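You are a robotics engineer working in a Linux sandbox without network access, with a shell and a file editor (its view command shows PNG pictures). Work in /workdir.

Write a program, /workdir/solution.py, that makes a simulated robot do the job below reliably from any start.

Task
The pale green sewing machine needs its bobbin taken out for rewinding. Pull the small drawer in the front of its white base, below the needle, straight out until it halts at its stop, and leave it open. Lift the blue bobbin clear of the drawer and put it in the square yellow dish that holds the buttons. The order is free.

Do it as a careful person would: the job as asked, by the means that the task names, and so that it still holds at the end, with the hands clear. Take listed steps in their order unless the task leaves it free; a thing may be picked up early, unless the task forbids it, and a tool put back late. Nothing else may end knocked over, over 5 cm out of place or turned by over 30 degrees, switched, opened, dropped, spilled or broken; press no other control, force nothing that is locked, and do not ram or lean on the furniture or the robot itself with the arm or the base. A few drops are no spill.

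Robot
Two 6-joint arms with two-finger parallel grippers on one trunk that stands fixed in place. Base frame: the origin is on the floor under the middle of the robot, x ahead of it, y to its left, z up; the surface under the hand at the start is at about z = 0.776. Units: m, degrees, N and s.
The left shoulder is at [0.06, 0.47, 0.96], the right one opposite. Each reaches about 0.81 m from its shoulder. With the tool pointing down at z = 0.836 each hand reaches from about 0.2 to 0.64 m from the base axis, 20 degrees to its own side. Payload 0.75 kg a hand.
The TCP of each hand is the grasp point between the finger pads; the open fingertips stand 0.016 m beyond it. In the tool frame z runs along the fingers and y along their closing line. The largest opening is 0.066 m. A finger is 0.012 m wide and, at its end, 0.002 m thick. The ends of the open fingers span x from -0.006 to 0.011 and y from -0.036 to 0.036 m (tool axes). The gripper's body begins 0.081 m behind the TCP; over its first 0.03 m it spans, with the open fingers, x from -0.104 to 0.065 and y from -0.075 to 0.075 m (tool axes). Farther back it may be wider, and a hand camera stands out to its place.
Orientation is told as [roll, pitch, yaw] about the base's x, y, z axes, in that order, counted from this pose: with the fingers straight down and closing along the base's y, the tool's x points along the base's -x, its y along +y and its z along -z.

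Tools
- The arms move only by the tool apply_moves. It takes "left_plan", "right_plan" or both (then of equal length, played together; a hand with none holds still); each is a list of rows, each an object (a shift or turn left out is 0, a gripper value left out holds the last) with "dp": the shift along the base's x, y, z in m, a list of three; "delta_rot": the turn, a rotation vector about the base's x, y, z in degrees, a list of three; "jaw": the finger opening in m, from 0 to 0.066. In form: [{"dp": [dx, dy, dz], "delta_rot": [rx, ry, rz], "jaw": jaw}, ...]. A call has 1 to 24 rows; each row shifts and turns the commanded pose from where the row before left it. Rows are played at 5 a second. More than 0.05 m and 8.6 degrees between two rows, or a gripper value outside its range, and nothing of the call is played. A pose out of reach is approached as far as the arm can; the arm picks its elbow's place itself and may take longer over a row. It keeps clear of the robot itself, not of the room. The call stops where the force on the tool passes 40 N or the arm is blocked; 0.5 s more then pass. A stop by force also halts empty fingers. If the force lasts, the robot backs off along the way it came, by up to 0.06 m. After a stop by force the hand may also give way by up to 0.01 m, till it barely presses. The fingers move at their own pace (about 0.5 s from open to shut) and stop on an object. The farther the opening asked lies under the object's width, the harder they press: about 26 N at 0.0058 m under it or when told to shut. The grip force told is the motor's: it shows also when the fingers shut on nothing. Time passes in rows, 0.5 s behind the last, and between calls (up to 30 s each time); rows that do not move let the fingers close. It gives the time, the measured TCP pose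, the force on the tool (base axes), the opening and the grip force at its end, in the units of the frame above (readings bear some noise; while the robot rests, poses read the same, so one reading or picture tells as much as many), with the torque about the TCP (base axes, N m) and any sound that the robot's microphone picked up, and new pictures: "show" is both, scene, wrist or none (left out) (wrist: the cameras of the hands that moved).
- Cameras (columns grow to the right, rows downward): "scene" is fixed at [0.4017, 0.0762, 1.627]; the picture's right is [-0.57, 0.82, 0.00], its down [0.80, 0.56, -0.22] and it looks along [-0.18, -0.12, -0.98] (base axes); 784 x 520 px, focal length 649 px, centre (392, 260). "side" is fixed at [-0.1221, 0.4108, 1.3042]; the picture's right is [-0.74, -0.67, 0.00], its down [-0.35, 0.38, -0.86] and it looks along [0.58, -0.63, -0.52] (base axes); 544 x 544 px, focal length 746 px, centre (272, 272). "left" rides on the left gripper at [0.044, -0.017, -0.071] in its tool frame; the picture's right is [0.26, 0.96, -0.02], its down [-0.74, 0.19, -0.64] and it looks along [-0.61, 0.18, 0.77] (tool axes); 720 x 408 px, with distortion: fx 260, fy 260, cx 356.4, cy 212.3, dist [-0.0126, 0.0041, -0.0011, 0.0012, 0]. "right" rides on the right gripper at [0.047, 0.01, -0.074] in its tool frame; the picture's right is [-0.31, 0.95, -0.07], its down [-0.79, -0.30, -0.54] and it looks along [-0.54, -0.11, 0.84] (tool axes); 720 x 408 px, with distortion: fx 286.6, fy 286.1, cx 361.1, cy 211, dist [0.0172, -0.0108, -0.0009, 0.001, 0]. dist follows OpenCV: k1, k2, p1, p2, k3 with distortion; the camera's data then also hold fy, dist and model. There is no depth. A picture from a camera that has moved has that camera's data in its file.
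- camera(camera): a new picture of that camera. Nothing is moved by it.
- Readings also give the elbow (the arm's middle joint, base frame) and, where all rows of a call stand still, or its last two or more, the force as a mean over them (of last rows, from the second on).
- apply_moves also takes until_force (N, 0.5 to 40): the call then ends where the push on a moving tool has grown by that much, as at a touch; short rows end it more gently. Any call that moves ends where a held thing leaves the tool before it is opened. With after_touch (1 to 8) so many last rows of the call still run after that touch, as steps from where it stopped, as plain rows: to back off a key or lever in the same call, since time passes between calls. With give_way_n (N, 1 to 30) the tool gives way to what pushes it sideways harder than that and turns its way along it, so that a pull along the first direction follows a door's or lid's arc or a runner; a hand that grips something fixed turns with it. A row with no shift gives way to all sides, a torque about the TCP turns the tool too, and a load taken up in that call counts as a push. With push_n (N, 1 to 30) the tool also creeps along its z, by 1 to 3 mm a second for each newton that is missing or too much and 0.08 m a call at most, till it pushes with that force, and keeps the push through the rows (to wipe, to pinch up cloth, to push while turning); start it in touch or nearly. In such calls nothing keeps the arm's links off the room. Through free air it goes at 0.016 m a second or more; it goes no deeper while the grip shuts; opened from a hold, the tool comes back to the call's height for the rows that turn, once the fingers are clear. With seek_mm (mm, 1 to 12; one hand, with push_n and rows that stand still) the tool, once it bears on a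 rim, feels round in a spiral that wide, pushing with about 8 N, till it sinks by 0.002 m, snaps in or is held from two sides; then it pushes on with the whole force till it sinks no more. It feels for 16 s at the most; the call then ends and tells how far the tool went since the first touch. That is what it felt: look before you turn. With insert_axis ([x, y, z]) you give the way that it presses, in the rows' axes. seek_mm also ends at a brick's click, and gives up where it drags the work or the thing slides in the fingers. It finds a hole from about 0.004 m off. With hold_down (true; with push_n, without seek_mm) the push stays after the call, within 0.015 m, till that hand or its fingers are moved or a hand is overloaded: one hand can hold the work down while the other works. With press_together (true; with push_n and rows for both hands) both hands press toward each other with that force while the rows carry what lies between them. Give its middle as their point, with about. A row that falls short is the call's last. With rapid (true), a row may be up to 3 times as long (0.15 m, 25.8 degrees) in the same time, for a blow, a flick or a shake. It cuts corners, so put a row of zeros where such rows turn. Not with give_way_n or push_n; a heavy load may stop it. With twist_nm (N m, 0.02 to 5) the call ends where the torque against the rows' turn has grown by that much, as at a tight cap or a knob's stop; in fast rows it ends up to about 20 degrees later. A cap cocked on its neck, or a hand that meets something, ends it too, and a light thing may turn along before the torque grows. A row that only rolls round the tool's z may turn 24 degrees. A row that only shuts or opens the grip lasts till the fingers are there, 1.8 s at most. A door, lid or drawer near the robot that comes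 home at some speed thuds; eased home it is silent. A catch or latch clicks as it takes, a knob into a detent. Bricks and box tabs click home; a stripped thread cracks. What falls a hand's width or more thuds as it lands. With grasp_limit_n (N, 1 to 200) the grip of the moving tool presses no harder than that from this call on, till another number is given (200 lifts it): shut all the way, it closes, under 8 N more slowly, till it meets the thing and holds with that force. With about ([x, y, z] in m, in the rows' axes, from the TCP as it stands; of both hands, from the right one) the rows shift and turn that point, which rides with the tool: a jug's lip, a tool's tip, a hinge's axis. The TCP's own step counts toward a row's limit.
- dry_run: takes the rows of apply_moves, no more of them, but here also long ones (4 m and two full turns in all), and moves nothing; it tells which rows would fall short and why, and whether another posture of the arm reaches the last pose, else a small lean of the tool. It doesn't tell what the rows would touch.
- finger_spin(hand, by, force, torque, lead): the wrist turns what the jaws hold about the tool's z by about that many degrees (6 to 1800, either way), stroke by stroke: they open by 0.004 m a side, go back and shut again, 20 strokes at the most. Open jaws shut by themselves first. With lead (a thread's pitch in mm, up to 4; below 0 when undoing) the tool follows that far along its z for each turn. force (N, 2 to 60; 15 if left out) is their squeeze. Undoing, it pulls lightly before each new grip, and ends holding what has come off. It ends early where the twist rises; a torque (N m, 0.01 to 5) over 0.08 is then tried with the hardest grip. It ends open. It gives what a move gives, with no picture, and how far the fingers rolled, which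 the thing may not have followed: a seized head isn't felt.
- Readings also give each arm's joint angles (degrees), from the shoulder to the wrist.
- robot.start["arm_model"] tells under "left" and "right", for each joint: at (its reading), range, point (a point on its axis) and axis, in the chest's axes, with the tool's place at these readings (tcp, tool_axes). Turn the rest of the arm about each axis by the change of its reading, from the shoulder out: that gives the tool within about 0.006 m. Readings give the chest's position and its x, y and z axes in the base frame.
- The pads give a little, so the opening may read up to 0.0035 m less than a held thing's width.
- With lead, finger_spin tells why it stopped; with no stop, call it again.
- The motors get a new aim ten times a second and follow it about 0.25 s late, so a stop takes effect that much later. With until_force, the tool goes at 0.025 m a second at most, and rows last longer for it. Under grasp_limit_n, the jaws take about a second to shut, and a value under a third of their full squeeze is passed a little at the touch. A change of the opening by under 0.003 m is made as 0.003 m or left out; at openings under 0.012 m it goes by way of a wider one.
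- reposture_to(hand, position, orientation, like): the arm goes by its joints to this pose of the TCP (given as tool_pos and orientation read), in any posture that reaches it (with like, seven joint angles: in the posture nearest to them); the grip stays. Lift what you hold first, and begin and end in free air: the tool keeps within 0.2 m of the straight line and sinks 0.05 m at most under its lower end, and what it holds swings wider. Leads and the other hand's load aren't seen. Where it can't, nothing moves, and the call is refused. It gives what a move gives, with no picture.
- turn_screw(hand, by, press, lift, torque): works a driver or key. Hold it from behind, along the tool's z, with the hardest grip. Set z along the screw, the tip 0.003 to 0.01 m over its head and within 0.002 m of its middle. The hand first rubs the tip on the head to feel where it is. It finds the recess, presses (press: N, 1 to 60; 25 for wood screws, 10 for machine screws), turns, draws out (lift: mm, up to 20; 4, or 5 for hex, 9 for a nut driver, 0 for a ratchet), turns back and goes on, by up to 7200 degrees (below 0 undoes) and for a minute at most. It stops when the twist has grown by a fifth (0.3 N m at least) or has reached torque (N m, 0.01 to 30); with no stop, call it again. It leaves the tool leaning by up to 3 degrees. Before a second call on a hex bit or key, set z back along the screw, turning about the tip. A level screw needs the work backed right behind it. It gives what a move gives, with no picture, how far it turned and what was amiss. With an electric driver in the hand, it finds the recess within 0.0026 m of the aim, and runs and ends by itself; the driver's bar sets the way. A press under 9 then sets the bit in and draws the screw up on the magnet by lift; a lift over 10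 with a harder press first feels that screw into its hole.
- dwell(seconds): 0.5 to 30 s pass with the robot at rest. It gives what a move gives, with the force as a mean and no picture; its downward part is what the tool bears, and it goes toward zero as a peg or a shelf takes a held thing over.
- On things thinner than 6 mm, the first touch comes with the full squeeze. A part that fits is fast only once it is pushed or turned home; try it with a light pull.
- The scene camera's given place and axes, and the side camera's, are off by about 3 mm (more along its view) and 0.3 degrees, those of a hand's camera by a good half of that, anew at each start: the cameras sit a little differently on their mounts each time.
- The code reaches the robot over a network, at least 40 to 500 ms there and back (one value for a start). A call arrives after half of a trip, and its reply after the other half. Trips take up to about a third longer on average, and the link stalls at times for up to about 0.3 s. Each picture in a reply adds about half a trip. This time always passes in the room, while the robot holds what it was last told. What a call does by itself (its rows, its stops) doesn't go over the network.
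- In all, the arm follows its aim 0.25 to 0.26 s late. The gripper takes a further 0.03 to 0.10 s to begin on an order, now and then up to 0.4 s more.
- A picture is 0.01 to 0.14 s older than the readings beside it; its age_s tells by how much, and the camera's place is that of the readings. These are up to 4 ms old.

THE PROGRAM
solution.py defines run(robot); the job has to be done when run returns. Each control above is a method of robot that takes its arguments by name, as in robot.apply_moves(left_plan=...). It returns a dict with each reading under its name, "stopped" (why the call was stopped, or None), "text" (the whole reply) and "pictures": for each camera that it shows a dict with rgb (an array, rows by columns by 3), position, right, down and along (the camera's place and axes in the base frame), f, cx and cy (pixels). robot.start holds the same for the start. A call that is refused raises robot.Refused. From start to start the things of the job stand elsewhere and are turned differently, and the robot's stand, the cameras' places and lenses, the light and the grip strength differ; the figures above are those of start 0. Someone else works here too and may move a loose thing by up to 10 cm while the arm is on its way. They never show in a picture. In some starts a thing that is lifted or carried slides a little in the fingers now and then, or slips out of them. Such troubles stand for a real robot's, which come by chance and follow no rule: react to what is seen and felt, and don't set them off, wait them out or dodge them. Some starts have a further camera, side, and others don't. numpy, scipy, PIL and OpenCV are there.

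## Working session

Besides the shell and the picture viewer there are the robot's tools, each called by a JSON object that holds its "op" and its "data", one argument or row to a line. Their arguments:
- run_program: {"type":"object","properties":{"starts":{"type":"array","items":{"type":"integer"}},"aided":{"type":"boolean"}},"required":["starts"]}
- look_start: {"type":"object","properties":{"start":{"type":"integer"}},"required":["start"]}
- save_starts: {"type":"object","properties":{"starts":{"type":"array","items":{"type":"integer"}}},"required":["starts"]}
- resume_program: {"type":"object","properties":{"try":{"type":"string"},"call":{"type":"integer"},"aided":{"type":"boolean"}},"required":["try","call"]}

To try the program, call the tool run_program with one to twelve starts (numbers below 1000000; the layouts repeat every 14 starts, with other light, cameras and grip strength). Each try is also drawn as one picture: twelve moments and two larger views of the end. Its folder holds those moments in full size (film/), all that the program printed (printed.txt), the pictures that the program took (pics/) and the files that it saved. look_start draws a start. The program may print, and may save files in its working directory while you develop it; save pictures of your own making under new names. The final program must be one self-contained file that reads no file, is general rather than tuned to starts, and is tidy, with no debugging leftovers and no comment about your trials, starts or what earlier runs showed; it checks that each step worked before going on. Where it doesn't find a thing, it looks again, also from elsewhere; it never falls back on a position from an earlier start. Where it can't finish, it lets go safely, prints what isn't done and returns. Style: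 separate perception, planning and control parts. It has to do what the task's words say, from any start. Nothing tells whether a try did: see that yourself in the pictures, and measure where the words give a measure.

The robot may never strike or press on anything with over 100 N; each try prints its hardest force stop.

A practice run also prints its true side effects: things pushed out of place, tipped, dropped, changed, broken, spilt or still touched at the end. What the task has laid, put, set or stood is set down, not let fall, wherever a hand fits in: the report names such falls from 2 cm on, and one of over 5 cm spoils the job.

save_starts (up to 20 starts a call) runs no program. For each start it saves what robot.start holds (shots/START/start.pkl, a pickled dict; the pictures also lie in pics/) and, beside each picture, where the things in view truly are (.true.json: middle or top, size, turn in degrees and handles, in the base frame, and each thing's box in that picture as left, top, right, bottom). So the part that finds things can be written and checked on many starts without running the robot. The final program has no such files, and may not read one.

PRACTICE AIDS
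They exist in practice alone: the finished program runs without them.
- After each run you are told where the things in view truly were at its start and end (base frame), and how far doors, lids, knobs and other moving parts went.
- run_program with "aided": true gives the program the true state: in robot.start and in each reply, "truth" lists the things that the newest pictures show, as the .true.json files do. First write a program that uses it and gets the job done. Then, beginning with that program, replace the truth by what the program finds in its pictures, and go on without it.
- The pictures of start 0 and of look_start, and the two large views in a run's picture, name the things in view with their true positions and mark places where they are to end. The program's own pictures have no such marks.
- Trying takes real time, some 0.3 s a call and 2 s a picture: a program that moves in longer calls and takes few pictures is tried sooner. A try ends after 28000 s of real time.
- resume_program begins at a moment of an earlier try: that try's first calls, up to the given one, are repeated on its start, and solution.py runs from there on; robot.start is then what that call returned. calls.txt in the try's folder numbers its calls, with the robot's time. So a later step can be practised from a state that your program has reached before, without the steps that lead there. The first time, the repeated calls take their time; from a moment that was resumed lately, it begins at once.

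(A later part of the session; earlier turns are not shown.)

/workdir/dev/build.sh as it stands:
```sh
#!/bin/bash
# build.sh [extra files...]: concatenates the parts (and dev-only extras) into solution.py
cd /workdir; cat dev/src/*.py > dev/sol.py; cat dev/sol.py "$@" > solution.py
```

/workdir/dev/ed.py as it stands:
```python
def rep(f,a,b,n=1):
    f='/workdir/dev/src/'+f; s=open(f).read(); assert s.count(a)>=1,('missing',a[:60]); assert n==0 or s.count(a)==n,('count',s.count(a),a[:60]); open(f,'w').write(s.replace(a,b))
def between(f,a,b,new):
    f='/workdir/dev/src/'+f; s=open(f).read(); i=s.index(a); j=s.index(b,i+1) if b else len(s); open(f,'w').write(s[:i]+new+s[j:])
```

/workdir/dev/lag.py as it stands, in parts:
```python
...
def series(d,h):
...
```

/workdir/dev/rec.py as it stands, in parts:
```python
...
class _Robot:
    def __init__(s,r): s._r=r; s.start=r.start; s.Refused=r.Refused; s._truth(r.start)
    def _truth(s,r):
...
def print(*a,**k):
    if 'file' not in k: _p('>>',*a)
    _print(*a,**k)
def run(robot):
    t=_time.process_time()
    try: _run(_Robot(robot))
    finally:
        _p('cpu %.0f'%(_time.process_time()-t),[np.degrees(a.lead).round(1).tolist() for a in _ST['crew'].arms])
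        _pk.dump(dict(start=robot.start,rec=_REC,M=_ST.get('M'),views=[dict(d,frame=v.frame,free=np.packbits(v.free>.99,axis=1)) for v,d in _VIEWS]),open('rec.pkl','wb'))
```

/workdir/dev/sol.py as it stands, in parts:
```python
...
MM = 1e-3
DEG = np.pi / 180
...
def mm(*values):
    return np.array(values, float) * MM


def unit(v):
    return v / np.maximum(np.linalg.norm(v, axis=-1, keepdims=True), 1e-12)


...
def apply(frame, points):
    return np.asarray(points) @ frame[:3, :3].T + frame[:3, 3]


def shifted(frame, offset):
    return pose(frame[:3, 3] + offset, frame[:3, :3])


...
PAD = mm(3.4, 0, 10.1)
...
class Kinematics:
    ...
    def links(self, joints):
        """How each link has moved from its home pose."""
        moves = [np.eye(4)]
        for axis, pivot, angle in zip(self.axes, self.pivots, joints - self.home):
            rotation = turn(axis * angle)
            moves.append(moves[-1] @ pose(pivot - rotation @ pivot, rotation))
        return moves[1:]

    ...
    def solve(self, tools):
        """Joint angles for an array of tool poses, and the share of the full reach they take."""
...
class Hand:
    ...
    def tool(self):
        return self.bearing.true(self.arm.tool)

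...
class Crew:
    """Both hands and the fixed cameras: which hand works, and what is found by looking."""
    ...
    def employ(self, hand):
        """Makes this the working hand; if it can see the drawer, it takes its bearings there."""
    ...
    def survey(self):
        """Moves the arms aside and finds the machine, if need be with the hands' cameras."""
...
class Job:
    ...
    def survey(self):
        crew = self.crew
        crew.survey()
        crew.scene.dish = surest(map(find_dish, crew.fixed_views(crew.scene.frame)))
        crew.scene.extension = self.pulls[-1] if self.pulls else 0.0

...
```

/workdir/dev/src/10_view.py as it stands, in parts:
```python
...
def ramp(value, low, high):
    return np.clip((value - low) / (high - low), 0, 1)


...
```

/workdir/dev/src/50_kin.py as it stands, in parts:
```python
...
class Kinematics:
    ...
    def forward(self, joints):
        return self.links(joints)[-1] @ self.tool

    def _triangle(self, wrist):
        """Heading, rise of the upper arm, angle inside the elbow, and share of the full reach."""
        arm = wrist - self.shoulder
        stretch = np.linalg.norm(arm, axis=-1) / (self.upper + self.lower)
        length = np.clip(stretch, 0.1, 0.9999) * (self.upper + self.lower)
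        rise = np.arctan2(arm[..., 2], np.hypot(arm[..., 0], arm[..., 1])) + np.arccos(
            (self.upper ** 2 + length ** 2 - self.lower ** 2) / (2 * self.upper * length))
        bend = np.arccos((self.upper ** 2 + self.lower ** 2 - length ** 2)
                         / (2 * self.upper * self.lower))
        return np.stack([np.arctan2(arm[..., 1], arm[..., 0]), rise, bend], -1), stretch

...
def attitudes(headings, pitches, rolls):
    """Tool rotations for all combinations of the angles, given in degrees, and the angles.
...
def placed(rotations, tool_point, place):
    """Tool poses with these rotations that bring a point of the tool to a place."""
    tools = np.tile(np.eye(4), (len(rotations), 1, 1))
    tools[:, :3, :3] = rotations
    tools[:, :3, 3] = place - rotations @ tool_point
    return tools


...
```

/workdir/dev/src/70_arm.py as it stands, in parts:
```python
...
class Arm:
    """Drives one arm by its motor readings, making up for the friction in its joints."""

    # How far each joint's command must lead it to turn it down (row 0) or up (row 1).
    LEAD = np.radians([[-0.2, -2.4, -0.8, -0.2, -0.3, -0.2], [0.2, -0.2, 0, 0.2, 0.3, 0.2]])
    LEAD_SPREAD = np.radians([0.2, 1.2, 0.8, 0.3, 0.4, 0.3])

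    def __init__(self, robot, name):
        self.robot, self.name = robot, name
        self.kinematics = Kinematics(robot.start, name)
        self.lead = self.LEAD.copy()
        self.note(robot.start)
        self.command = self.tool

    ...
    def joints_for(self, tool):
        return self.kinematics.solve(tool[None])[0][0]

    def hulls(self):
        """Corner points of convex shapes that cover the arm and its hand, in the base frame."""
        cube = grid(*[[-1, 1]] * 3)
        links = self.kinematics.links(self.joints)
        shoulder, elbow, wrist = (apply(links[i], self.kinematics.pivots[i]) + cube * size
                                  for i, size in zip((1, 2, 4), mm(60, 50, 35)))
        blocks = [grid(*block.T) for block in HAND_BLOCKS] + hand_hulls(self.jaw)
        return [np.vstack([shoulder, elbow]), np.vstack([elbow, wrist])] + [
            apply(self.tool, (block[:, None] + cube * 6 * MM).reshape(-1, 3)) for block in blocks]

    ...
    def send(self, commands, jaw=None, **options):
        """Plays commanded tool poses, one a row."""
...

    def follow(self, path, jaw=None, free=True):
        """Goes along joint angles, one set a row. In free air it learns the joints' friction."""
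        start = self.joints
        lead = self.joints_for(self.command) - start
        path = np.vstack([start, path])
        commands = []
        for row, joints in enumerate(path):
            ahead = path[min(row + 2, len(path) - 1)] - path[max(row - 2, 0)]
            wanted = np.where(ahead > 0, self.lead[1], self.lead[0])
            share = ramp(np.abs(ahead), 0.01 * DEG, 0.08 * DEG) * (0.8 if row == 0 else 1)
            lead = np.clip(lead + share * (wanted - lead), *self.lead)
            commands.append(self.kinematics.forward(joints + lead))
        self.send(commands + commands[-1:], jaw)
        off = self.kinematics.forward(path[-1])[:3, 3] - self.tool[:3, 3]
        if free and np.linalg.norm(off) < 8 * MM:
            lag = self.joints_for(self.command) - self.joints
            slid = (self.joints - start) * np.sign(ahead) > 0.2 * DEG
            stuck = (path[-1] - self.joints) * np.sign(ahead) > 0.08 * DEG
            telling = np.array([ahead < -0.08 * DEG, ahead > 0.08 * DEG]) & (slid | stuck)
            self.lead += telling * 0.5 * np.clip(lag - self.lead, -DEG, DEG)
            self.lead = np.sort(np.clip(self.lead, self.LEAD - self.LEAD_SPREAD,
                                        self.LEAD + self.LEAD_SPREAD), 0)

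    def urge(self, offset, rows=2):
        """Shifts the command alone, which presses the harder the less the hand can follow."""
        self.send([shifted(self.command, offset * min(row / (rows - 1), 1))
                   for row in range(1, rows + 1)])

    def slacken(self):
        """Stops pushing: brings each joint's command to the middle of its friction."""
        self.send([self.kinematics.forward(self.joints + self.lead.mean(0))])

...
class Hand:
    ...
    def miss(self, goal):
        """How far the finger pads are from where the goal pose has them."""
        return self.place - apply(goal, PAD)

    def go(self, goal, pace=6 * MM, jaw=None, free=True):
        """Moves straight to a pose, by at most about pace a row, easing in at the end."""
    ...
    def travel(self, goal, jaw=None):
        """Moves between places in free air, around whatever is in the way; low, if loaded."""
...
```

View /workdir/dev/a.png

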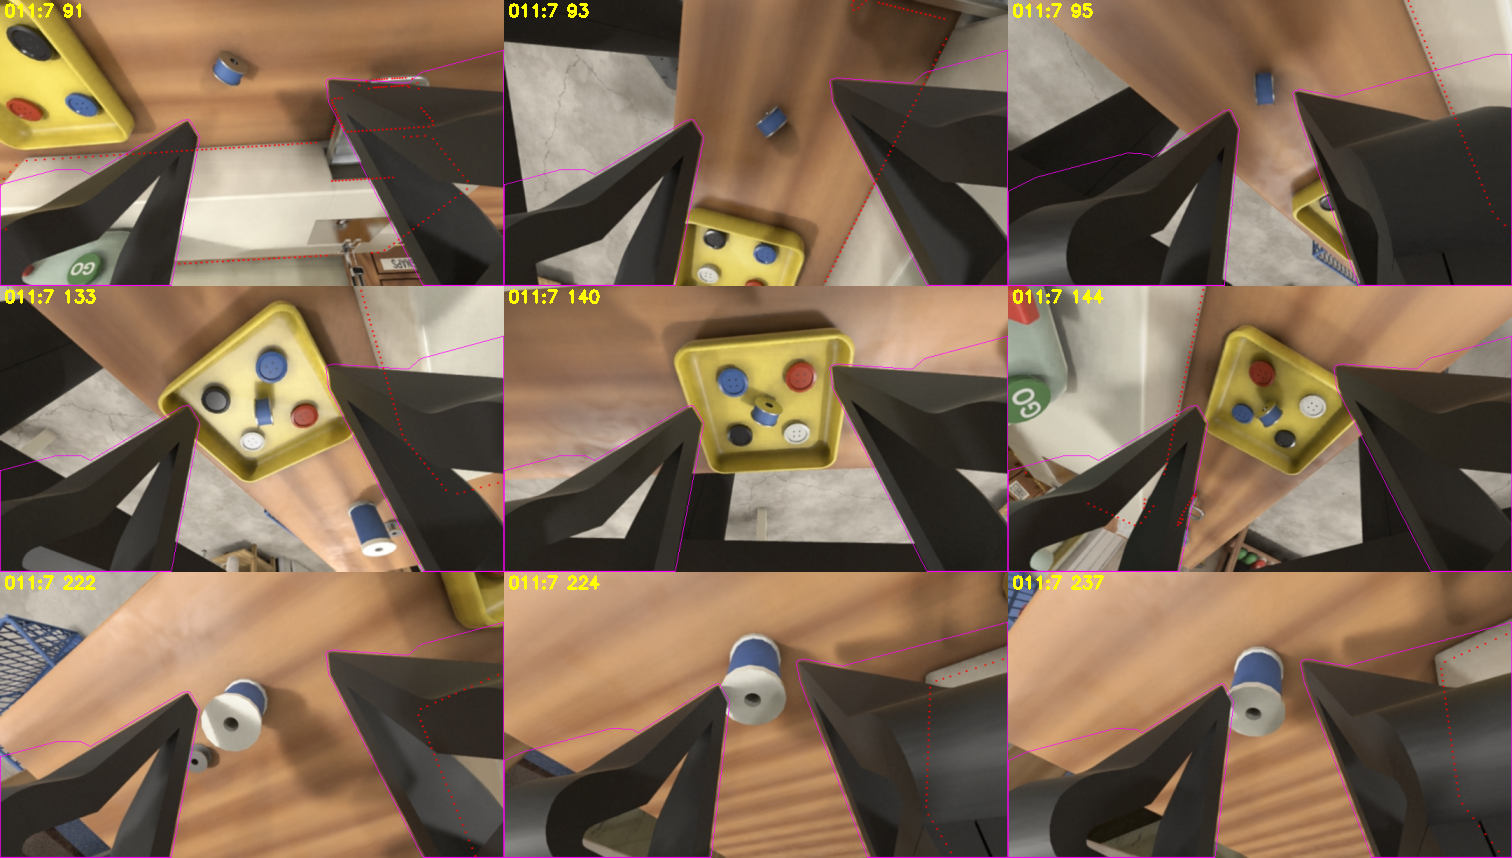

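```bash
cd /workdir/dev && cat > tmp.py <<'EOF'
from lag import *
for i,n,q,dq,lag,r,path,A in series('/workdir/runs/011_start7','right'):
    if 58<=i<=64: print(i,r['right_joint angles'],q,'cmd',path[-1] if len(path) else '',r['right_tool_pos'],'t %.1f'%r['time'],len(path),A.kinematics.solve(A.tool[None])[1])
import matplotlib; matplotlib.use('Agg'); import matplotlib.pyplot as plt
EOF
python tmp.py; cat > lagfit.py <<'EOF'
from lag import *
rows=[]
for d in sorted(glob.glob('/workdir/runs/01[01]_start*')):
    for h in('left','right'):
        for i,n,q,dq,lag,r,path,A in series(d,h):
            if n!='apply_moves' or r['stopped'] or len(path)<6 or A.tool[2,3]<.84: continue
            K=A.kinematics; L=K.links(A.joints); hz=unit((apply(L[4],K.pivots[4])-K.shoulder)*[1,1,0])
            e,w,t=[(p-K.shoulder)@hz for p in(apply(L[2],K.pivots[2]),apply(L[4],K.pivots[4]),A.tool[:3,3])]
            last=path[-1]-path[-4]
            rows.append((d[14:]+h[0],e,w,t,dq,last,lag))
pickle.dump(rows,open('lag.pkl','wb'))
names=sorted({r[0] for r in rows}); E=np.array([r[1:4] for r in rows]); DQ,LA,LG=[np.array([r[k] for r in rows]) for k in(4,5,6)]; N=np.array([r[0] for r in rows])
for j in range(6):
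    for s in(-1,1):
        m=(DQ[:,j]*s>1)&(LA[:,j]*s>.1)&(np.abs(LG).max(1)<4.5); X=np.c_[np.ones(m.sum()),E[m,0],E[m,1]-E[m,0],E[m,2]-E[m,1]]; y=LG[m,j]
        c=np.linalg.lstsq(X,y,rcond=None)[0]; res=y-X@c; per=[res[N[m]==n] for n in names if (N[m]==n).sum()>3]
        print(j,s,m.sum(),'mean %.2f sd %.2f'%(y.mean(),y.std()),'fit',c,'res %.2f within %.2f between %.2f'%(res.std(),np.mean([p.std() for p in per]),np.std([p.mean() for p in per])))
print(E.mean(0),E.std(0))
EOF
python lagfit.py
```

```text
58 [59.1, 58.2, 0.0, 46.0, -22.1, 50.6, 39.2] [ 59.09  58.15  46.10 -22.05  50.57  39.14] cmd [ 59.00  57.74  45.78 -21.88  50.62  39.13] [0.4513, 0.0707, 0.8241] t 108.9 5 [ 0.95]
59 [59.1, 61.1, 0.0, 40.1, -21.1, 53.7, 37.7] [ 59.11  61.09  40.04 -21.15  53.73  37.78] cmd [ 58.98  60.34  39.82 -21.18  53.41  37.74] [0.4554, 0.0775, 0.8248] t 110.6 6 [ 0.97]
60 [59.0, 64.2, 0.0, 33.6, -20.3, 56.8, 36.3] [ 59.06  64.13  33.85 -20.36  56.66  36.37] cmd [ 58.94  63.29  33.84 -20.39  56.23  36.39] [0.4595, 0.0835, 0.8255] t 112.2 6 [ 0.98]
61 [59.0, 64.3, 0.0, 32.0, -20.1, 57.8, 35.9] [ 59.04  64.08  32.40 -20.17  57.54  36.01] cmd [ 59.07  62.51  33.06 -20.37  56.74  36.22] [0.4611, 0.0855, 0.8344] t 113.1 2 [ 0.98]
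62 [59.2, 64.2, 0.0, 32.0, -20.0, 57.7, 35.9] [ 59.20  64.38  31.74 -20.00  57.96  35.94] cmd [ 59.07  62.51  33.06 -20.37  56.74  36.22] [0.4596, 0.087, 0.8346] t 114.5 4 [ 0.98]
63 [59.1, 63.9, 0.0, 28.9, -19.2, 60.6, 34.6] [ 59.12  63.90  28.82 -19.11  60.67  34.46] cmd [ 59.08  60.69  29.07 -19.45  60.43  34.91] [0.4607, 0.0889, 0.8553] t 116.3 7 [ 0.99]
64 [62.5, 53.6, 0.0, 44.2, -21.9, 57.0, 40.3] [ 62.53  53.62  44.30 -21.94  56.93  40.29] cmd [ 62.53  50.37  44.43 -21.95  56.46  40.11] [0.4203, 0.0873, 0.8799] t 120.2 10 [ 0.96]
0 -1 223 mean -0.16 sd 0.12 fit [-0.07  0.24 -0.52 -0.20] res 0.12 within 0.07 between 0.04
0 1 301 mean 0.18 sd 0.12 fit [ 0.35 -0.32 -0.36 -0.30] res 0.12 within 0.09 between 0.05
1 -1 382 mean -2.45 sd 0.42 fit [-0.73 -5.08 -2.70 -1.47] res 0.21 within 0.16 between 0.11
1 1 307 mean -0.29 sd 0.32 fit [ 0.57 -1.54 -1.87 -0.68] res 0.31 within 0.17 between 0.14
2 -1 390 mean -0.66 sd 0.39 fit [-0.80  0.87 -0.25  0.83] res 0.38 within 0.29 between 0.20
2 1 306 mean 0.08 sd 0.24 fit [ 0.28 -0.47 -0.43 -0.10] res 0.24 within 0.20 between 0.11
3 -1 357 mean -0.17 sd 0.27 fit [-0.04 -0.22 -0.40  0.50] res 0.27 within 0.22 between 0.12
3 1 305 mean 0.23 sd 0.30 fit [ 0.76 -0.37 -1.81  0.39] res 0.29 within 0.22 between 0.11
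4 -1 338 mean -0.27 sd 0.23 fit [ 0.06  0.60 -1.59 -0.73] res 0.22 within 0.19 between 0.08
4 1 406 mean 0.13 sd 0.29 fit [ 0.69 -0.82 -1.07 -2.62] res 0.26 within 0.24 between 0.13
5 -1 360 mean -0.23 sd 0.32 fit [-0.22 -0.36  0.47 -1.21] res 0.31 within 0.26 between 0.12
5 1 431 mean 0.19 sd 0.28 fit [ 0.23 -0.18  0.12 -0.72] res 0.28 within 0.24 between 0.07
[ 0.20  0.47  0.51] [ 0.05  0.07  0.09]Traceback (most recent call last):
  File "/workdir/dev/tmp.py", line 4, in <module>
    import matplotlib; matplotlib.use('Agg'); import matplotlib.pyplot as plt
    ^^^^^^^^^^^^^^^^^
ModuleNotFoundError: No module named 'matplotlib'
```

```bash
cd /workdir/dev && cat > tmp.py <<'EOF'
from ed import *
rep('50_kin.py','''    def _triangle(self, wrist):''','''    def skeleton(self, joints):
        """Where shoulder, elbow and wrist are."""
        links = self.links(joints)
        return np.array([apply(links[i], self.pivots[i]) for i in (1, 2, 4)])

    def _triangle(self, wrist):''')
f='70_arm.py'
between(f,'    # How far each','    def __init__','''    # How far each joint's command must lead it to turn it down (row 0) or up (row 1), how
    # much that may differ, and how it grows with the lever on which the arm's weight hangs.
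    LEAD = np.radians([[-0.2, -0.7, -0.6, -0.2, -0.25, -0.2], [0.2, 0.3, 0.1, 0.2, 0.15, 0.2]])
    LEAD_SPREAD = np.radians([0.15, 0.7, 0.5, 0.25, 0.3, 0.25])
    LEAD_PER_LEVER = np.radians([[0, -5.2, 0, 0, 0, 0], [0, -1.8, 0, 0, 0, 0]])

''')
rep(f,'''        self.lead = self.LEAD.copy()
''','''        self.learnt = np.zeros((2, 6))
''')
between(f,'        links = self.kinematics.links(self.joints)','        blocks =','''        shoulder, elbow, wrist = (place + cube * size for place, size in
                                  zip(self.kinematics.skeleton(self.joints), mm(60, 50, 35)))
''')
between(f,'    def follow','    def urge','''    def leads(self, joints):
        shoulder, elbow, wrist = self.kinematics.skeleton(joints)
        lever = np.linalg.norm(((elbow + wrist) / 2 - shoulder)[:2])
        return np.sort(self.LEAD + self.learnt + lever * self.LEAD_PER_LEVER, 0)

    def follow(self, path, jaw=None, free=True):
        """Goes along joint angles, one set a row. In free air it learns the joints' friction."""
        start = self.joints
        lead = self.joints_for(self.command) - start
        path = np.vstack([start, path] + [path[-1]] * TAIL)
        commands = []
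        for row, joints in enumerate(path):
            row = min(row, len(path) - 1 - TAIL)
            ahead = path[min(row + 2, len(path) - 1)] - path[max(row - 2, 0)]
            down, up = self.leads(joints)
            share = ramp(np.abs(ahead), 0.01 * DEG, 0.08 * DEG) * (FIRST if row == 0 else EASE)
            lead = np.clip(lead + share * (np.where(ahead > 0, up, down) - lead), down, up)
            commands.append(self.kinematics.forward(joints + lead))
        for k in range(DITHER):
            commands += [self.kinematics.forward(joints + lead + np.sign(down + up - 2 * lead) * np.radians([0, .25, 0, 0, 0, 0])), commands[-1]]
        self.send(commands + commands[-1:], jaw)
        off = self.kinematics.forward(path[-1])[:3, 3] - self.tool[:3, 3]
        if free and np.linalg.norm(off) < 8 * MM:
            lag = self.joints_for(self.command) - self.joints
            slid = (self.joints - start) * np.sign(ahead) > 0.2 * DEG
            stuck = (path[-1] - self.joints) * np.sign(ahead) > 0.08 * DEG
            telling = np.array([ahead < -0.08 * DEG, ahead > 0.08 * DEG]) & (slid | stuck)
            self.learnt = np.clip(self.learnt + telling * RATE * (lag - self.leads(self.joints)),
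                                  -self.LEAD_SPREAD, self.LEAD_SPREAD)

''')
rep(f,'self.joints + self.lead.mean(0)','self.joints + self.leads(self.joints).mean(0)')
EOF
python tmp.py; sed -i 's/np.degrees(a.lead)/np.degrees(a.learnt)/' rec.py
cat > exp.py <<'EOF'

def run(robot):
    global TAIL,FIRST,EASE,DITHER,RATE
    np.set_printoptions(suppress=True,precision=2,linewidth=200)
    TAIL,FIRST,EASE,DITHER,RATE=0,.8,1,0,.3
    crew=Crew(robot); crew.survey(); h=crew.hands[1]; crew.employ(h)
    R,_=attitudes([22],[32],[0]); T=placed(R,PAD,mm(-24,0,85))[0]
    h.travel(T,.026); print('stretch',h.arm.kinematics.solve(h.arm.tool[None])[1])
    for name,par in(('A',(0,.8,1,0,.5)),('A rate.2',(0,.8,1,0,.2)),('ease',(3,.6,.6,0,.3)),('dither',(0,.8,1,3,.3))):
        TAIL,FIRST,EASE,DITHER,RATE=par; h.arm.learnt[:]=0
        rng=np.random.default_rng(1); E=[]
        for k in range(9):
            e=[]
            for off in(mm(0,0,12),mm(0,0,0),mm(0,0,0),mm(0,0,0)):
                g=shifted(T,off+rng.normal(0,1.3,3)*MM)
                try: h.go(g,4*MM)
                except Trouble: pass
                e.append(h.miss(g)/MM)
            E.append(e)
        E=np.array(E)[1:]; print(name,'rms up',np.sqrt((E[:,0]**2).mean(0)),'down',np.sqrt((E[:,1]**2).mean(0)),'small',np.sqrt((E[:,2:]**2).mean((0,1))),np.degrees(h.arm.learnt).ravel())
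EOF
./build.sh dev/exp.py
```

```text
(no output)
```

{"op": "run_program", "data": {
  "starts": [7],
  "aided": true
}}

```text
start 7: the program ran to its end; ended at 342 s after 155 calls; force stops 0; side effects: none; picture: runs/012_start7/film.png
truly, at the start (base frame, m): sewing machine bobbin drawer middle [0.496, 0.08, 0.8], slid to 0.0 (shut 0.0, open 0.055); fitted bobbin middle [0.509, 0.07, 0.801], turned -39.0 degrees; button saucer top [0.41, -0.177, 0.784], turned 6.0 degrees; sewing button middle [0.384, -0.155, 0.786], turned 6.0 degrees; sewing button middle [0.388, -0.202, 0.786], turned 6.0 degrees; button saucer middle [0.41, -0.177, 0.791], turned 6.0 degrees; sewing button middle [0.431, -0.152, 0.786], turned 6.0 degrees; sewing machine start button middle [0.531, -0.163, 0.88], slid to -0.0 (shut 0.0, open 0.003); sewing button middle [0.436, -0.199, 0.786], turned 6.0 degrees; sewing machine power switch middle [0.528, -0.218, 0.877], turned to -0.0 degrees (shut 0.0, open 36.0); sewing machine bobbin winder middle [0.602, -0.172, 1.058], slid to 0.0 (shut 0.0, open 0.02); sewing machine middle [0.581, -0.039, 0.922], turned -86.0 degrees; sewing machine hand wheel middle [0.601, -0.257, 0.99], turned to 0.0 degrees (shut 0.0, open 360.0); thread spool middle [0.448, -0.359, 0.804], turned 94.0 degrees; sewing machine needle bar middle [0.567, 0.085, 0.897], slid to -0.0 (shut 0.0, open 0.012); sewing machine presser foot middle [0.584, 0.129, 0.897], slid to 0.0 (shut 0.0, open 0.012)
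truly, at the end (base frame, m): sewing machine bobbin drawer middle [0.496, 0.08, 0.8], slid to 0.0 (shut 0.0, open 0.055); fitted bobbin middle [0.509, 0.07, 0.801], turned -39.0 degrees; button saucer top [0.41, -0.177, 0.784], turned 6.0 degrees; sewing machine needle bar middle [0.567, 0.085, 0.897], slid to -0.0 (shut 0.0, open 0.012); sewing machine presser foot middle [0.584, 0.129, 0.897], slid to 0.0 (shut 0.0, open 0.012); sewing machine middle [0.581, -0.039, 0.922], turned -86.0 degrees; sewing button middle [0.431, -0.152, 0.786], turned 6.0 degrees; sewing machine start button middle [0.531, -0.163, 0.88], slid to -0.0 (shut 0.0, open 0.003); denim patch middle [0.446, 0.315, 0.782], its own corners [[0.529, 0.257, 0.783], [0.503, 0.392, 0.782], [0.367, 0.371, 0.782], [0.393, 0.236, 0.783]], 100% lying open; sewing button middle [0.384, -0.155, 0.786], turned 6.0 degrees; button saucer middle [0.41, -0.177, 0.791], turned 6.0 degrees; sewing button middle [0.436, -0.199, 0.786], turned 6.0 degrees; sewing button middle [0.388, -0.202, 0.786], turned 6.0 degrees; sewing machine power switch middle [0.528, -0.218, 0.877], turned to -0.0 degrees (shut 0.0, open 36.0); sewing machine bobbin winder middle [0.602, -0.172, 1.058], slid to 0.0 (shut 0.0, open 0.02); handkerchief middle [0.462, 0.527, 0.781], its own corners [[0.562, 0.423, 0.782], [0.567, 0.62, 0.781], [0.369, 0.626, 0.783], [0.364, 0.429, 0.783]], 100% lying open
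truly, parts that move: sewing machine bobbin drawer slides from 0 (shut) to 55 (open) mm: 0 at the start, 0 to 0 on the way, 0 at the end; sewing machine start button slides from 0 (shut) to 3 (open) mm: -0 at the start, -0 to -0 on the way, -0 at the end; sewing machine power switch turns from 0 (shut) to 36 (open) degrees: -0 at the start, -0 to -0 on the way, -0 at the end; sewing machine bobbin winder slides from 0 (shut) to 20 (open) mm: 0 at the start, 0 to 0 on the way, 0 at the end; sewing machine hand wheel turns from 0 (shut) to 360 (open) degrees: 0 at the start, 0 to 0 on the way, 0 at the end; sewing machine needle bar slides from 0 (shut) to 12 (open) mm: -0 at the start, -0 to -0 on the way, -0 at the end; sewing machine presser foot slides from 0 (shut) to 12 (open) mm: 0 at the start, 0 to 0 on the way, 0 at the end
stretch [0.98]
A rms up [1.93 1.43 4.04] down [1.43 2.01 3.75] small [1.43 1.48 4.31] [ 0.02  0.25 -0.5  -0.25  0.2   0.01 -0.14  0.52 -0.5  -0.25  0.3  -0.03]
A rate.2 rms up [1.7  1.54 3.34] down [1.36 1.8  4.95] small [1.66 0.75 3.43] [-0.02  0.12 -0.5   0.08  0.3  -0.14 -0.06  0.63 -0.5   0.01  0.11 -0.25]
ease rms up [1.24 0.65 2.03] down [1.08 1.28 2.33] small [1.29 1.04 3.73] [-0.01  0.11 -0.5   0.08  0.18 -0.25 -0.15  0.42 -0.44 -0.02  0.27 -0.23]
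dither rms up [1.94 1.24 3.56] down [1.42 1.35 5.02] small [1.83 0.92 4.51] [-0.01  0.3  -0.48  0.11  0.2   0.02 -0.15  0.41 -0.5  -0.25  0.12 -0.23]
```

```bash
cd /workdir && ls dev dev/src && wc -l dev/src/* && cat dev/build.sh && cat dev/src/00_head.py dev/src/10_view.py
```

```text
dev:
a.png
b.png
ba.py
ba2.py
build.sh
col.py
crop.py
ds.py
ed.py
exp.py
fing.py
fr.py
fr2.py
fr3.py
job_data.py
job_t1.py
kin.py
lag.pkl
lag.py
lagfit.py
lg.sh
mk_set.py
mont.py
ov.py
ov2.py
ov3.py
rec.py
rv.py
set.pkl
sol.py
src
t_bob.py
t_bob2.py
t_dcol.py
t_dish.py
t_dish2.py
t_loc.py
t_plan.py
t_reg.py
tmp.py
tmp2.py
tr.py
v1.py
zoom.py

dev/src:
00_head.py
10_view.py
20_machine.py
30_dish.py
40_bobbin.py
50_kin.py
60_plan.py
70_arm.py
80_job.py
  196 dev/src/00_head.py
  225 dev/src/10_view.py
  188 dev/src/20_machine.py
  119 dev/src/30_dish.py
  143 dev/src/40_bobbin.py
  157 dev/src/50_kin.py
  265 dev/src/60_plan.py
  233 dev/src/70_arm.py
  459 dev/src/80_job.py
 1985 total
#!/bin/bash
# build.sh [extra files...]: concatenates the parts (and dev-only extras) into solution.py
cd /workdir; cat dev/src/*.py > dev/sol.py; cat dev/sol.py "$@" > solution.py
"""Opens the sewing machine's bobbin drawer and puts the blue bobbin into the button dish.

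Parts: geometry and shapes, perception, planning, control, and the job itself.
Lengths are in metres and angles in radians. Unless named otherwise, places are in the
machine frame: its origin lies on the table under the middle of the drawer's opening,
x runs into the machine, y to the left and z up.
"""
import itertools
from dataclasses import dataclass

import cv2
import numpy as np
from scipy.spatial.transform import Rotation

MM = 1e-3
DEG = np.pi / 180
UP = np.array([0.0, 0.0, 1.0])
OUTWARD = np.array([-1.0, 0.0, 0.0])
POINTING_DOWN = np.diag([-1.0, 1.0, -1.0])


class Trouble(Exception):
    """A step did not work out."""


class Stopped(Trouble):
    """The robot broke off a move."""


# --------------------------------------------------------------------------------------
# Geometry and shapes
# --------------------------------------------------------------------------------------

def mm(*values):
    return np.array(values, float) * MM


def unit(v):
    return v / np.maximum(np.linalg.norm(v, axis=-1, keepdims=True), 1e-12)


def turn(vector):
    """Rotation matrix of a rotation vector."""
    return cv2.Rodrigues(np.asarray(vector, float))[0]


def turn_vector(matrix):
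    return Rotation.from_matrix(matrix).as_rotvec()


def pose(position, rotation=None):
    result = np.eye(4)
    result[:3, 3] = position
    if rotation is not None:
        result[:3, :3] = rotation
    return result


def inverse(frame):
    return pose(-frame[:3, :3].T @ frame[:3, 3], frame[:3, :3].T)


def apply(frame, points):
    return np.asarray(points) @ frame[:3, :3].T + frame[:3, 3]


def shifted(frame, offset):
    return pose(frame[:3, 3] + offset, frame[:3, :3])


def nudged(frame, step):
    """The frame shifted by step[:3] and turned about its own origin by step[3:6]."""
    return pose(frame[:3, 3] + step[:3], turn(step[3:6]) @ frame[:3, :3])


def difference(to, start):
    """The step that nudges start into to."""
    return np.r_[to[:3, 3] - start[:3, 3], turn_vector(to[:3, :3] @ start[:3, :3].T)]


def grid(*axes):
    return np.stack(np.meshgrid(*axes, indexing="ij"), -1).reshape(-1, len(axes))


def circle(count):
    angles = np.arange(count) * 2 * np.pi / count
    return np.c_[np.cos(angles), np.sin(angles), np.zeros(count)]


def box_distance(points, box):
    """Signed distance of points from a box given by its low and high corner."""
    beyond = np.maximum(box[0] - points, points - box[1])
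    return np.linalg.norm(np.maximum(beyond, 0), axis=-1) + np.minimum(beyond.max(-1), 0)


def walls(outside, inside):
    """The four walls of an open box."""
    boxes = []
    for axis, end in itertools.product((0, 1), repeat=2):
        boxes.append(outside.copy())
        boxes[-1][1 - end, axis] = inside[end, axis]
    return boxes


def hidden(eye, points, boxes):
    """Whether one of the boxes stands between the eye and each point."""
    ray = eye - points
    ray = np.where(np.abs(ray) < 1e-9, 1e-9, ray)
    blocked = np.zeros(ray.shape[:-1], bool)
    for low, high in boxes:
        a, b = (low - points) / ray, (high - points) / ray
        enter, leave = np.minimum(a, b).max(-1), np.maximum(a, b).min(-1)
        blocked |= (enter < leave) & (leave > 0) & (enter < 1)
    return blocked


TABLE_HEIGHT = 0.776
WORK_AREA = mm((-280, -640), (240, 480))
BASE = mm((0, -334.5, 0), (190, 85.3, 59.5))
COLUMN = mm((40, -332, 59), (162, -220, 245))
BEAM = mm((58, -332, 165), (142, 40, 258))
HEAD = mm((58, -35, 130), (138, 40, 258))
FITTINGS = [
    mm((38, -90, 175), (60, -60, 205)),       # tension knob
    mm((76, -12, 59), (122, 14, 132)),        # needle and presser foot
    mm((98, 12, 118), (124, 82, 132)),        # presser lever
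    mm((20, -312, 80), (42, -228, 118)),      # start button and power switch
    mm((58, -362, 168), (144, -330, 252)),    # hand wheel
    mm((68, -290, 255), (142, 20, 305)),      # winder, spool ring and thread guide
]
MACHINE = [BASE, COLUMN, BEAM, HEAD]
BASE_ROUNDING = 2.0 * MM
MOUTH = mm((0, -31, 10), (0, 31, 46.9))

DRAWER_TRAVEL = 55 * MM
PLATE = mm((-4.3, -29.2, 10.3), (-1.1, 29.2, 44.5))
PLATE_ROUNDING = 0.8 * MM
HANDLE = mm((-26.4, -22.4, 21.7), (-4.3, 22.4, 26.6))
HANDLE_BEND = 10 * MM
TRAY = mm((-1.1, -27.2, 13), (65.5, 27.2, 22.7))
TRAY_INSIDE = mm((1.5, -24.7, 15.2), (63, 24.7, 22.7))
DRAWER_SPACE = mm((-80, -30, 10), (0, 30, 45))

BOBBIN_RADIUS = 9.6 * MM
BOBBIN_HEIGHT = 11.6 * MM
BUTTON_HEIGHT = 4 * MM
DISH_SIDE = 111 * MM
DISH_HEIGHT = 20 * MM
DISH_FLOOR = 3.5 * MM
DISH_WALL = 5 * MM

JAW_OPEN = 66 * MM
CAGE_PLAY = 2.5 * MM
TIP = mm(3.7, 0, 15.6)
PAD = mm(3.4, 0, 10.1)
TRUNK = mm((-300, -650, 0), (205, 650, 900))  # in the robot's base frame


def hand_hulls(jaw):
    """Corner points of the convex pieces of both fingers, in the tool frame."""
    def piece(side, *backs):
        return finger_points(side, jaw, *grid(mm(*backs), [0, 1], [0, 1]).T)
    return [hull for side in (-1, 1) for hull in
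            (piece(side, 0, 62), np.vstack([finger_knuckle(side, jaw), piece(side, 62, 72)]))]


def drawn(box, extension):
    """A part of the drawer when that is pulled out by extension."""
    return box - [extension, 0, 0]


def finger_points(side, jaw, back, across, outward):
    """Points of one wedge-shaped finger in the tool frame.

    back is the distance from its end; across (0 to 1) runs over its width toward the
    camera, and outward (0 to 1) from its gripping face to its back.
    """
    back, across, outward = np.broadcast_arrays(back, across, outward)
    far, near = -1.14 * MM - 0.353 * back, 8.59 * MM + 0.205 * back
    inner, outer = -0.11 * MM + 0.096 * back, 2.15 * MM + 0.427 * back
    return np.stack([far + across * (near - far),
                     side * (jaw / 2 + inner + outward * (outer - inner)), TIP[2] - back], -1)


def finger_knuckle(side, jaw):
    """Points on the round bulge at a finger's root, in the tool frame."""
    ring = circle(12)[:, [0, 2, 1]] * 10 * MM + mm(21, 0, -43)
    return np.vstack([ring + [0, side * (jaw / 2 + y), 0] for y in mm(4, 30)])


HAND_BLOCKS = [
    mm((-26, -66, -84), (28, 66, -50)),       # finger carriages
    mm((-36, -75, -111), (36, 75, -78)),      # rail
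    mm((-114, -27, -150), (-20, 27, -81)),    # bracket on the far side
    mm((-38, -38, -225), (38, 38, -105)),     # wrist
]


# --------------------------------------------------------------------------------------
# Perception: pictures and edge fitting
# --------------------------------------------------------------------------------------

def log_ratio(rgb, a, b):
    return np.log((rgb[..., a] + 10) / (rgb[..., b] + 10))


def lightness(rgb):
    return np.log(rgb.mean(-1) + 10)


def darkness(rgb):
    return -0.5 * np.log(np.minimum(rgb.max(-1), 130) + 25)


def warmth(rgb):
    return log_ratio(rgb, 0, 2)


def greyness(rgb):
    return -np.maximum(warmth(rgb), 0)


def paleness(rgb):
    return 0.5 * lightness(rgb) + greyness(rgb)


def greenness(rgb):
    return 2.5 * np.maximum(log_ratio(rgb, 1, 0), -0.25) + 0.15 * lightness(rgb)


def yellowness(rgb):
    red, green, blue = np.moveaxis(rgb, -1, 0)
    return (2 * np.minimum(red, green) - red - blue) / (0.5 * red + 40)


def blueness(rgb):
    return np.log((rgb[..., 2] + 10) / (np.maximum(rgb[..., 0], 0.8 * rgb[..., 1]) + 10))


def ramp(value, low, high):
    return np.clip((value - low) / (high - low), 0, 1)


def surest(findings):
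    return max(filter(None, findings), key=lambda finding: finding.certainty, default=None)


def camera_pose(picture):
    """The camera's given pose in the robot's base frame."""
    axes = np.array([picture["right"], picture["down"], picture["along"]], float).T
    return pose(picture["position"], Rotation.from_matrix(axes).as_matrix())


class View:
    """An undistorted picture with the pose of its camera."""

    def __init__(self, picture, frame):
        self.frame = frame
        self.focal = np.array([picture["f"], picture.get("fy") or picture["f"]], float)
        self.centre = np.array([picture["cx"], picture["cy"]], float) - 0.5
        rgb = np.asarray(picture["rgb"], np.float32)
        self.free = np.ones(rgb.shape[:2], np.float32)
        if picture.get("dist") is not None:
            matrix = np.diag([*self.focal, 1.0])
            matrix[:2, 2] = self.centre
            dist = np.asarray(picture["dist"], float)
            rgb, self.free = (cv2.undistort(image, matrix, dist) for image in (rgb, self.free))
        self.rgb = cv2.GaussianBlur(rgb, (0, 0), 0.7)

    @property
    def eye(self):
        return self.frame[:3, 3]

    def project(self, points, frame=None):
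        frame = self.frame if frame is None else frame
        local = (points - frame[:3, 3]) @ frame[:3, :3]
        return self.centre + self.focal * local[..., :2] / np.maximum(local[..., 2:], 1e-4)

    def on_level(self, pixels, height):
        """Where the pixels' rays meet a level plane."""
        flat = (np.asarray(pixels, float) - self.centre) / self.focal
        ray = np.concatenate([flat, np.ones_like(flat[..., :1])], -1) @ self.frame[:3, :3].T
        return self.eye + ray * (height - self.eye[2]) / np.minimum(ray[..., 2:], -1e-3)

    @staticmethod
    def lookup(image, pixels):
        """The image's values at these pixels, zero outside it."""
        flat = np.clip(pixels.reshape(-1, 2), -9, 9000).astype(np.float32)
        padded = np.zeros((len(flat) // 1024 + 1, 1024, 2), np.float32)
        padded.reshape(-1, 2)[:len(flat)] = flat
        values = cv2.remap(image, padded, None, cv2.INTER_LINEAR)
        values = values.reshape(-1, *image.shape[2:])[:len(flat)]
        return values.reshape(pixels.shape[:-1] + image.shape[2:])

    def shows(self, pixels):
        return self.lookup(self.free, pixels) > 0.99

    def colours(self, points):
        """The colours at these points, and whether the picture shows them."""
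        pixels = self.project(points)
        return self.lookup(self.rgb, pixels), self.shows(pixels)

    def mask_out(self, points, frame=None):
        """Leaves the convex shape spanned by the points out of all further work."""
        pixels = np.clip(self.project(points, frame), -3000, 3000)
        hull = cv2.convexHull(pixels.round().astype(np.int32))
        cv2.fillConvexPoly(self.free, hull, 0)
        cv2.polylines(self.free, [hull], True, 0, 5)


@dataclass
class Edge:
    """Points on an outline; channel falls across it in the direction of outward."""
    points: np.ndarray
    along: np.ndarray
    outward: np.ndarray
    channel: object
    part: str = ""

    def __post_init__(self):
        self.points, self.along, self.outward = np.broadcast_arrays(
            self.points, self.along, self.outward)

    def only(self, kept):
        return Edge(self.points[kept], self.along[kept], self.outward[kept], self.channel, self.part)


class Outline:
    """Edges gathered into arrays, to be matched with a view."""

    def __init__(self, edges):
        self.points, self.along, self.outward = (
            np.vstack([getattr(e, name) for e in edges]) for name in ("points", "along", "outward"))
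        counts = [len(e.points) for e in edges]
        self.channels = list(dict.fromkeys(e.channel for e in edges))
        self.channel = np.repeat([self.channels.index(e.channel) for e in edges], counts)
        self.part = np.repeat([e.part for e in edges], counts)

    def normals(self, view, frame=None):
        """Unit vectors in the picture that cross the edges outward."""
        pixels = view.project(self.points, frame)
        along = unit(view.project(self.points + 1e-4 * self.along, frame) - pixels)
        normals = along[:, ::-1] * [-1, 1]
        outward = view.project(self.points + 1e-4 * self.outward, frame) - pixels
        return normals * np.sign((normals * outward).sum(1, keepdims=True))

    def values(self, colours):
        """Each edge point's own channel, for colours indexed by edge point first."""
        result = np.zeros(colours.shape[:-1], np.float32)
        for index, channel in enumerate(self.channels):
            result[self.channel == index] = channel(colours[self.channel == index])
        return result

    def match(self, view, pixels, normals, reach):
        """Seeks each edge point within reach pixels; gives places, which found, which shown."""
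        offsets = np.arange(-reach - 4, reach + 4.01, 0.5)
        line = pixels[:, None] + offsets[:, None] * normals[:, None]
        along = (normals[:, ::-1] * [-1, 1])[:, None]
        profile = np.mean([view.lookup(view.rgb, line + k * along) for k in (-1.5, 0, 1.5)], 0)
        shown = view.shows(line)
        usable = shown[:, 2:-14] & shown[:, 14:-2] & shown[:, 8:-8]
        value = self.values(profile)
        fall = (value[:, 5:-11] - value[:, 11:-5]) * usable
        nearness = 1 - 0.5 * (offsets[8:-8] / reach) ** 2
        peak = np.pad((fall[:, 1:-1] >= fall[:, :-2]) & (fall[:, 1:-1] >= fall[:, 2:]),
                      ((0, 0), (1, 1)))
        best = (np.minimum(fall, 0.3) * nearness * peak).argmax(1)
        rows = np.arange(len(pixels))
        found = (fall[rows, best] > 0.07) & peak[rows, best]
        local = profile[rows[:, None], best[:, None] + np.arange(2, 15)]
        contrast = local[:, 10] - local[:, 2]
        slope = np.einsum("nkc,nc->nk", local[:, 2:] - local[:, :-2], contrast)
        weight = np.maximum(slope - 0.5 * slope[:, 2:-2].max(1, keepdims=True), 0) + 1e-9
        fine = (weight * np.arange(-5, 6)).sum(1) / weight.sum(1) * 0.5
        places = pixels + (offsets[8:-8][best] + fine)[:, None] * normals
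        return places, found, usable[:, usable.shape[1] // 2]

    def fit(self, view, pixels_of, start, spread, reaches, frame=None, tolerance=1.2):
        """Fits the parameters of pixels_of, expected within spread of zero, to the view.

        Gives the parameters, which points then lie on an edge, and which are shown.
        """
        normals = self.normals(view, frame)
        x = np.asarray(start, float) / spread
        for reach in reaches:
            pixels = pixels_of(x * spread)
            places, found, shown = self.match(view, pixels, normals, reach)
            slopes = np.stack([((pixels_of((x + 1e-3 * axis) * spread) - pixels) * normals).sum(1)
                               for axis in np.eye(len(x))], 1) * 1e3
            for _ in range(5):
                miss = ((places - pixels_of(x * spread)) * normals).sum(1)
                weight = found / (1 + (miss / (0.3 * reach)) ** 2) ** 2 * min(1, 3 / reach)
                x = x + np.linalg.solve(slopes.T @ (slopes * weight[:, None]) + np.eye(len(x)),
                                        slopes.T @ (weight * miss) - x)
        return x * spread, found & shown & (np.abs(miss) < tolerance), shown

    def support(self, view, pixels, normals, gap):
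        """How well each of many placings (points by placings by 2) agrees with the view."""
        inner, outer = pixels - gap * normals[:, None], pixels + gap * normals[:, None]
        fall = self.values(view.lookup(view.rgb, inner)) - self.values(view.lookup(view.rgb, outer))
        return np.where(view.shows(inner) & view.shows(outer), ramp(fall, 0.03, 0.25), 0.3)


def calibrate_mount(picture, tool, jaw):
    """A hand camera's pose in the tool frame, corrected by the outline of the open fingers."""
    mount = inverse(tool) @ camera_pose(picture)
    edges = []
    back = np.arange(4, 38, 1.5) * MM
    for side in (-1, 1):
        middle = finger_points(side, jaw, 20 * MM, 0.6, 0.3)
        for points in (finger_points(side, jaw, back, 1, 1), finger_points(side, jaw, back, 0, 0),
                       finger_points(side, jaw, 0, np.linspace(0.2, 0.8, 10), 0)):
            along = unit(points[-1] - points[0])
            outward = points[0] - middle
            edges.append(Edge(points, along, unit(outward - along * (outward @ along)), darkness))
    outline, view = Outline(edges), View(picture, mount)
    spread = np.r_[mm(1.8, 1.8, 1.8), np.full(3, 0.17 * DEG)] * 2
    step, on_edge, shown = outline.fit(
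        view, lambda x: view.project(outline.points, nudged(mount, x)), np.zeros(6), spread,
        (22, 14, 8, 4, 2.5, 2.5))
    return nudged(mount, step) if on_edge.sum() > 0.5 * shown.sum() else mount
```

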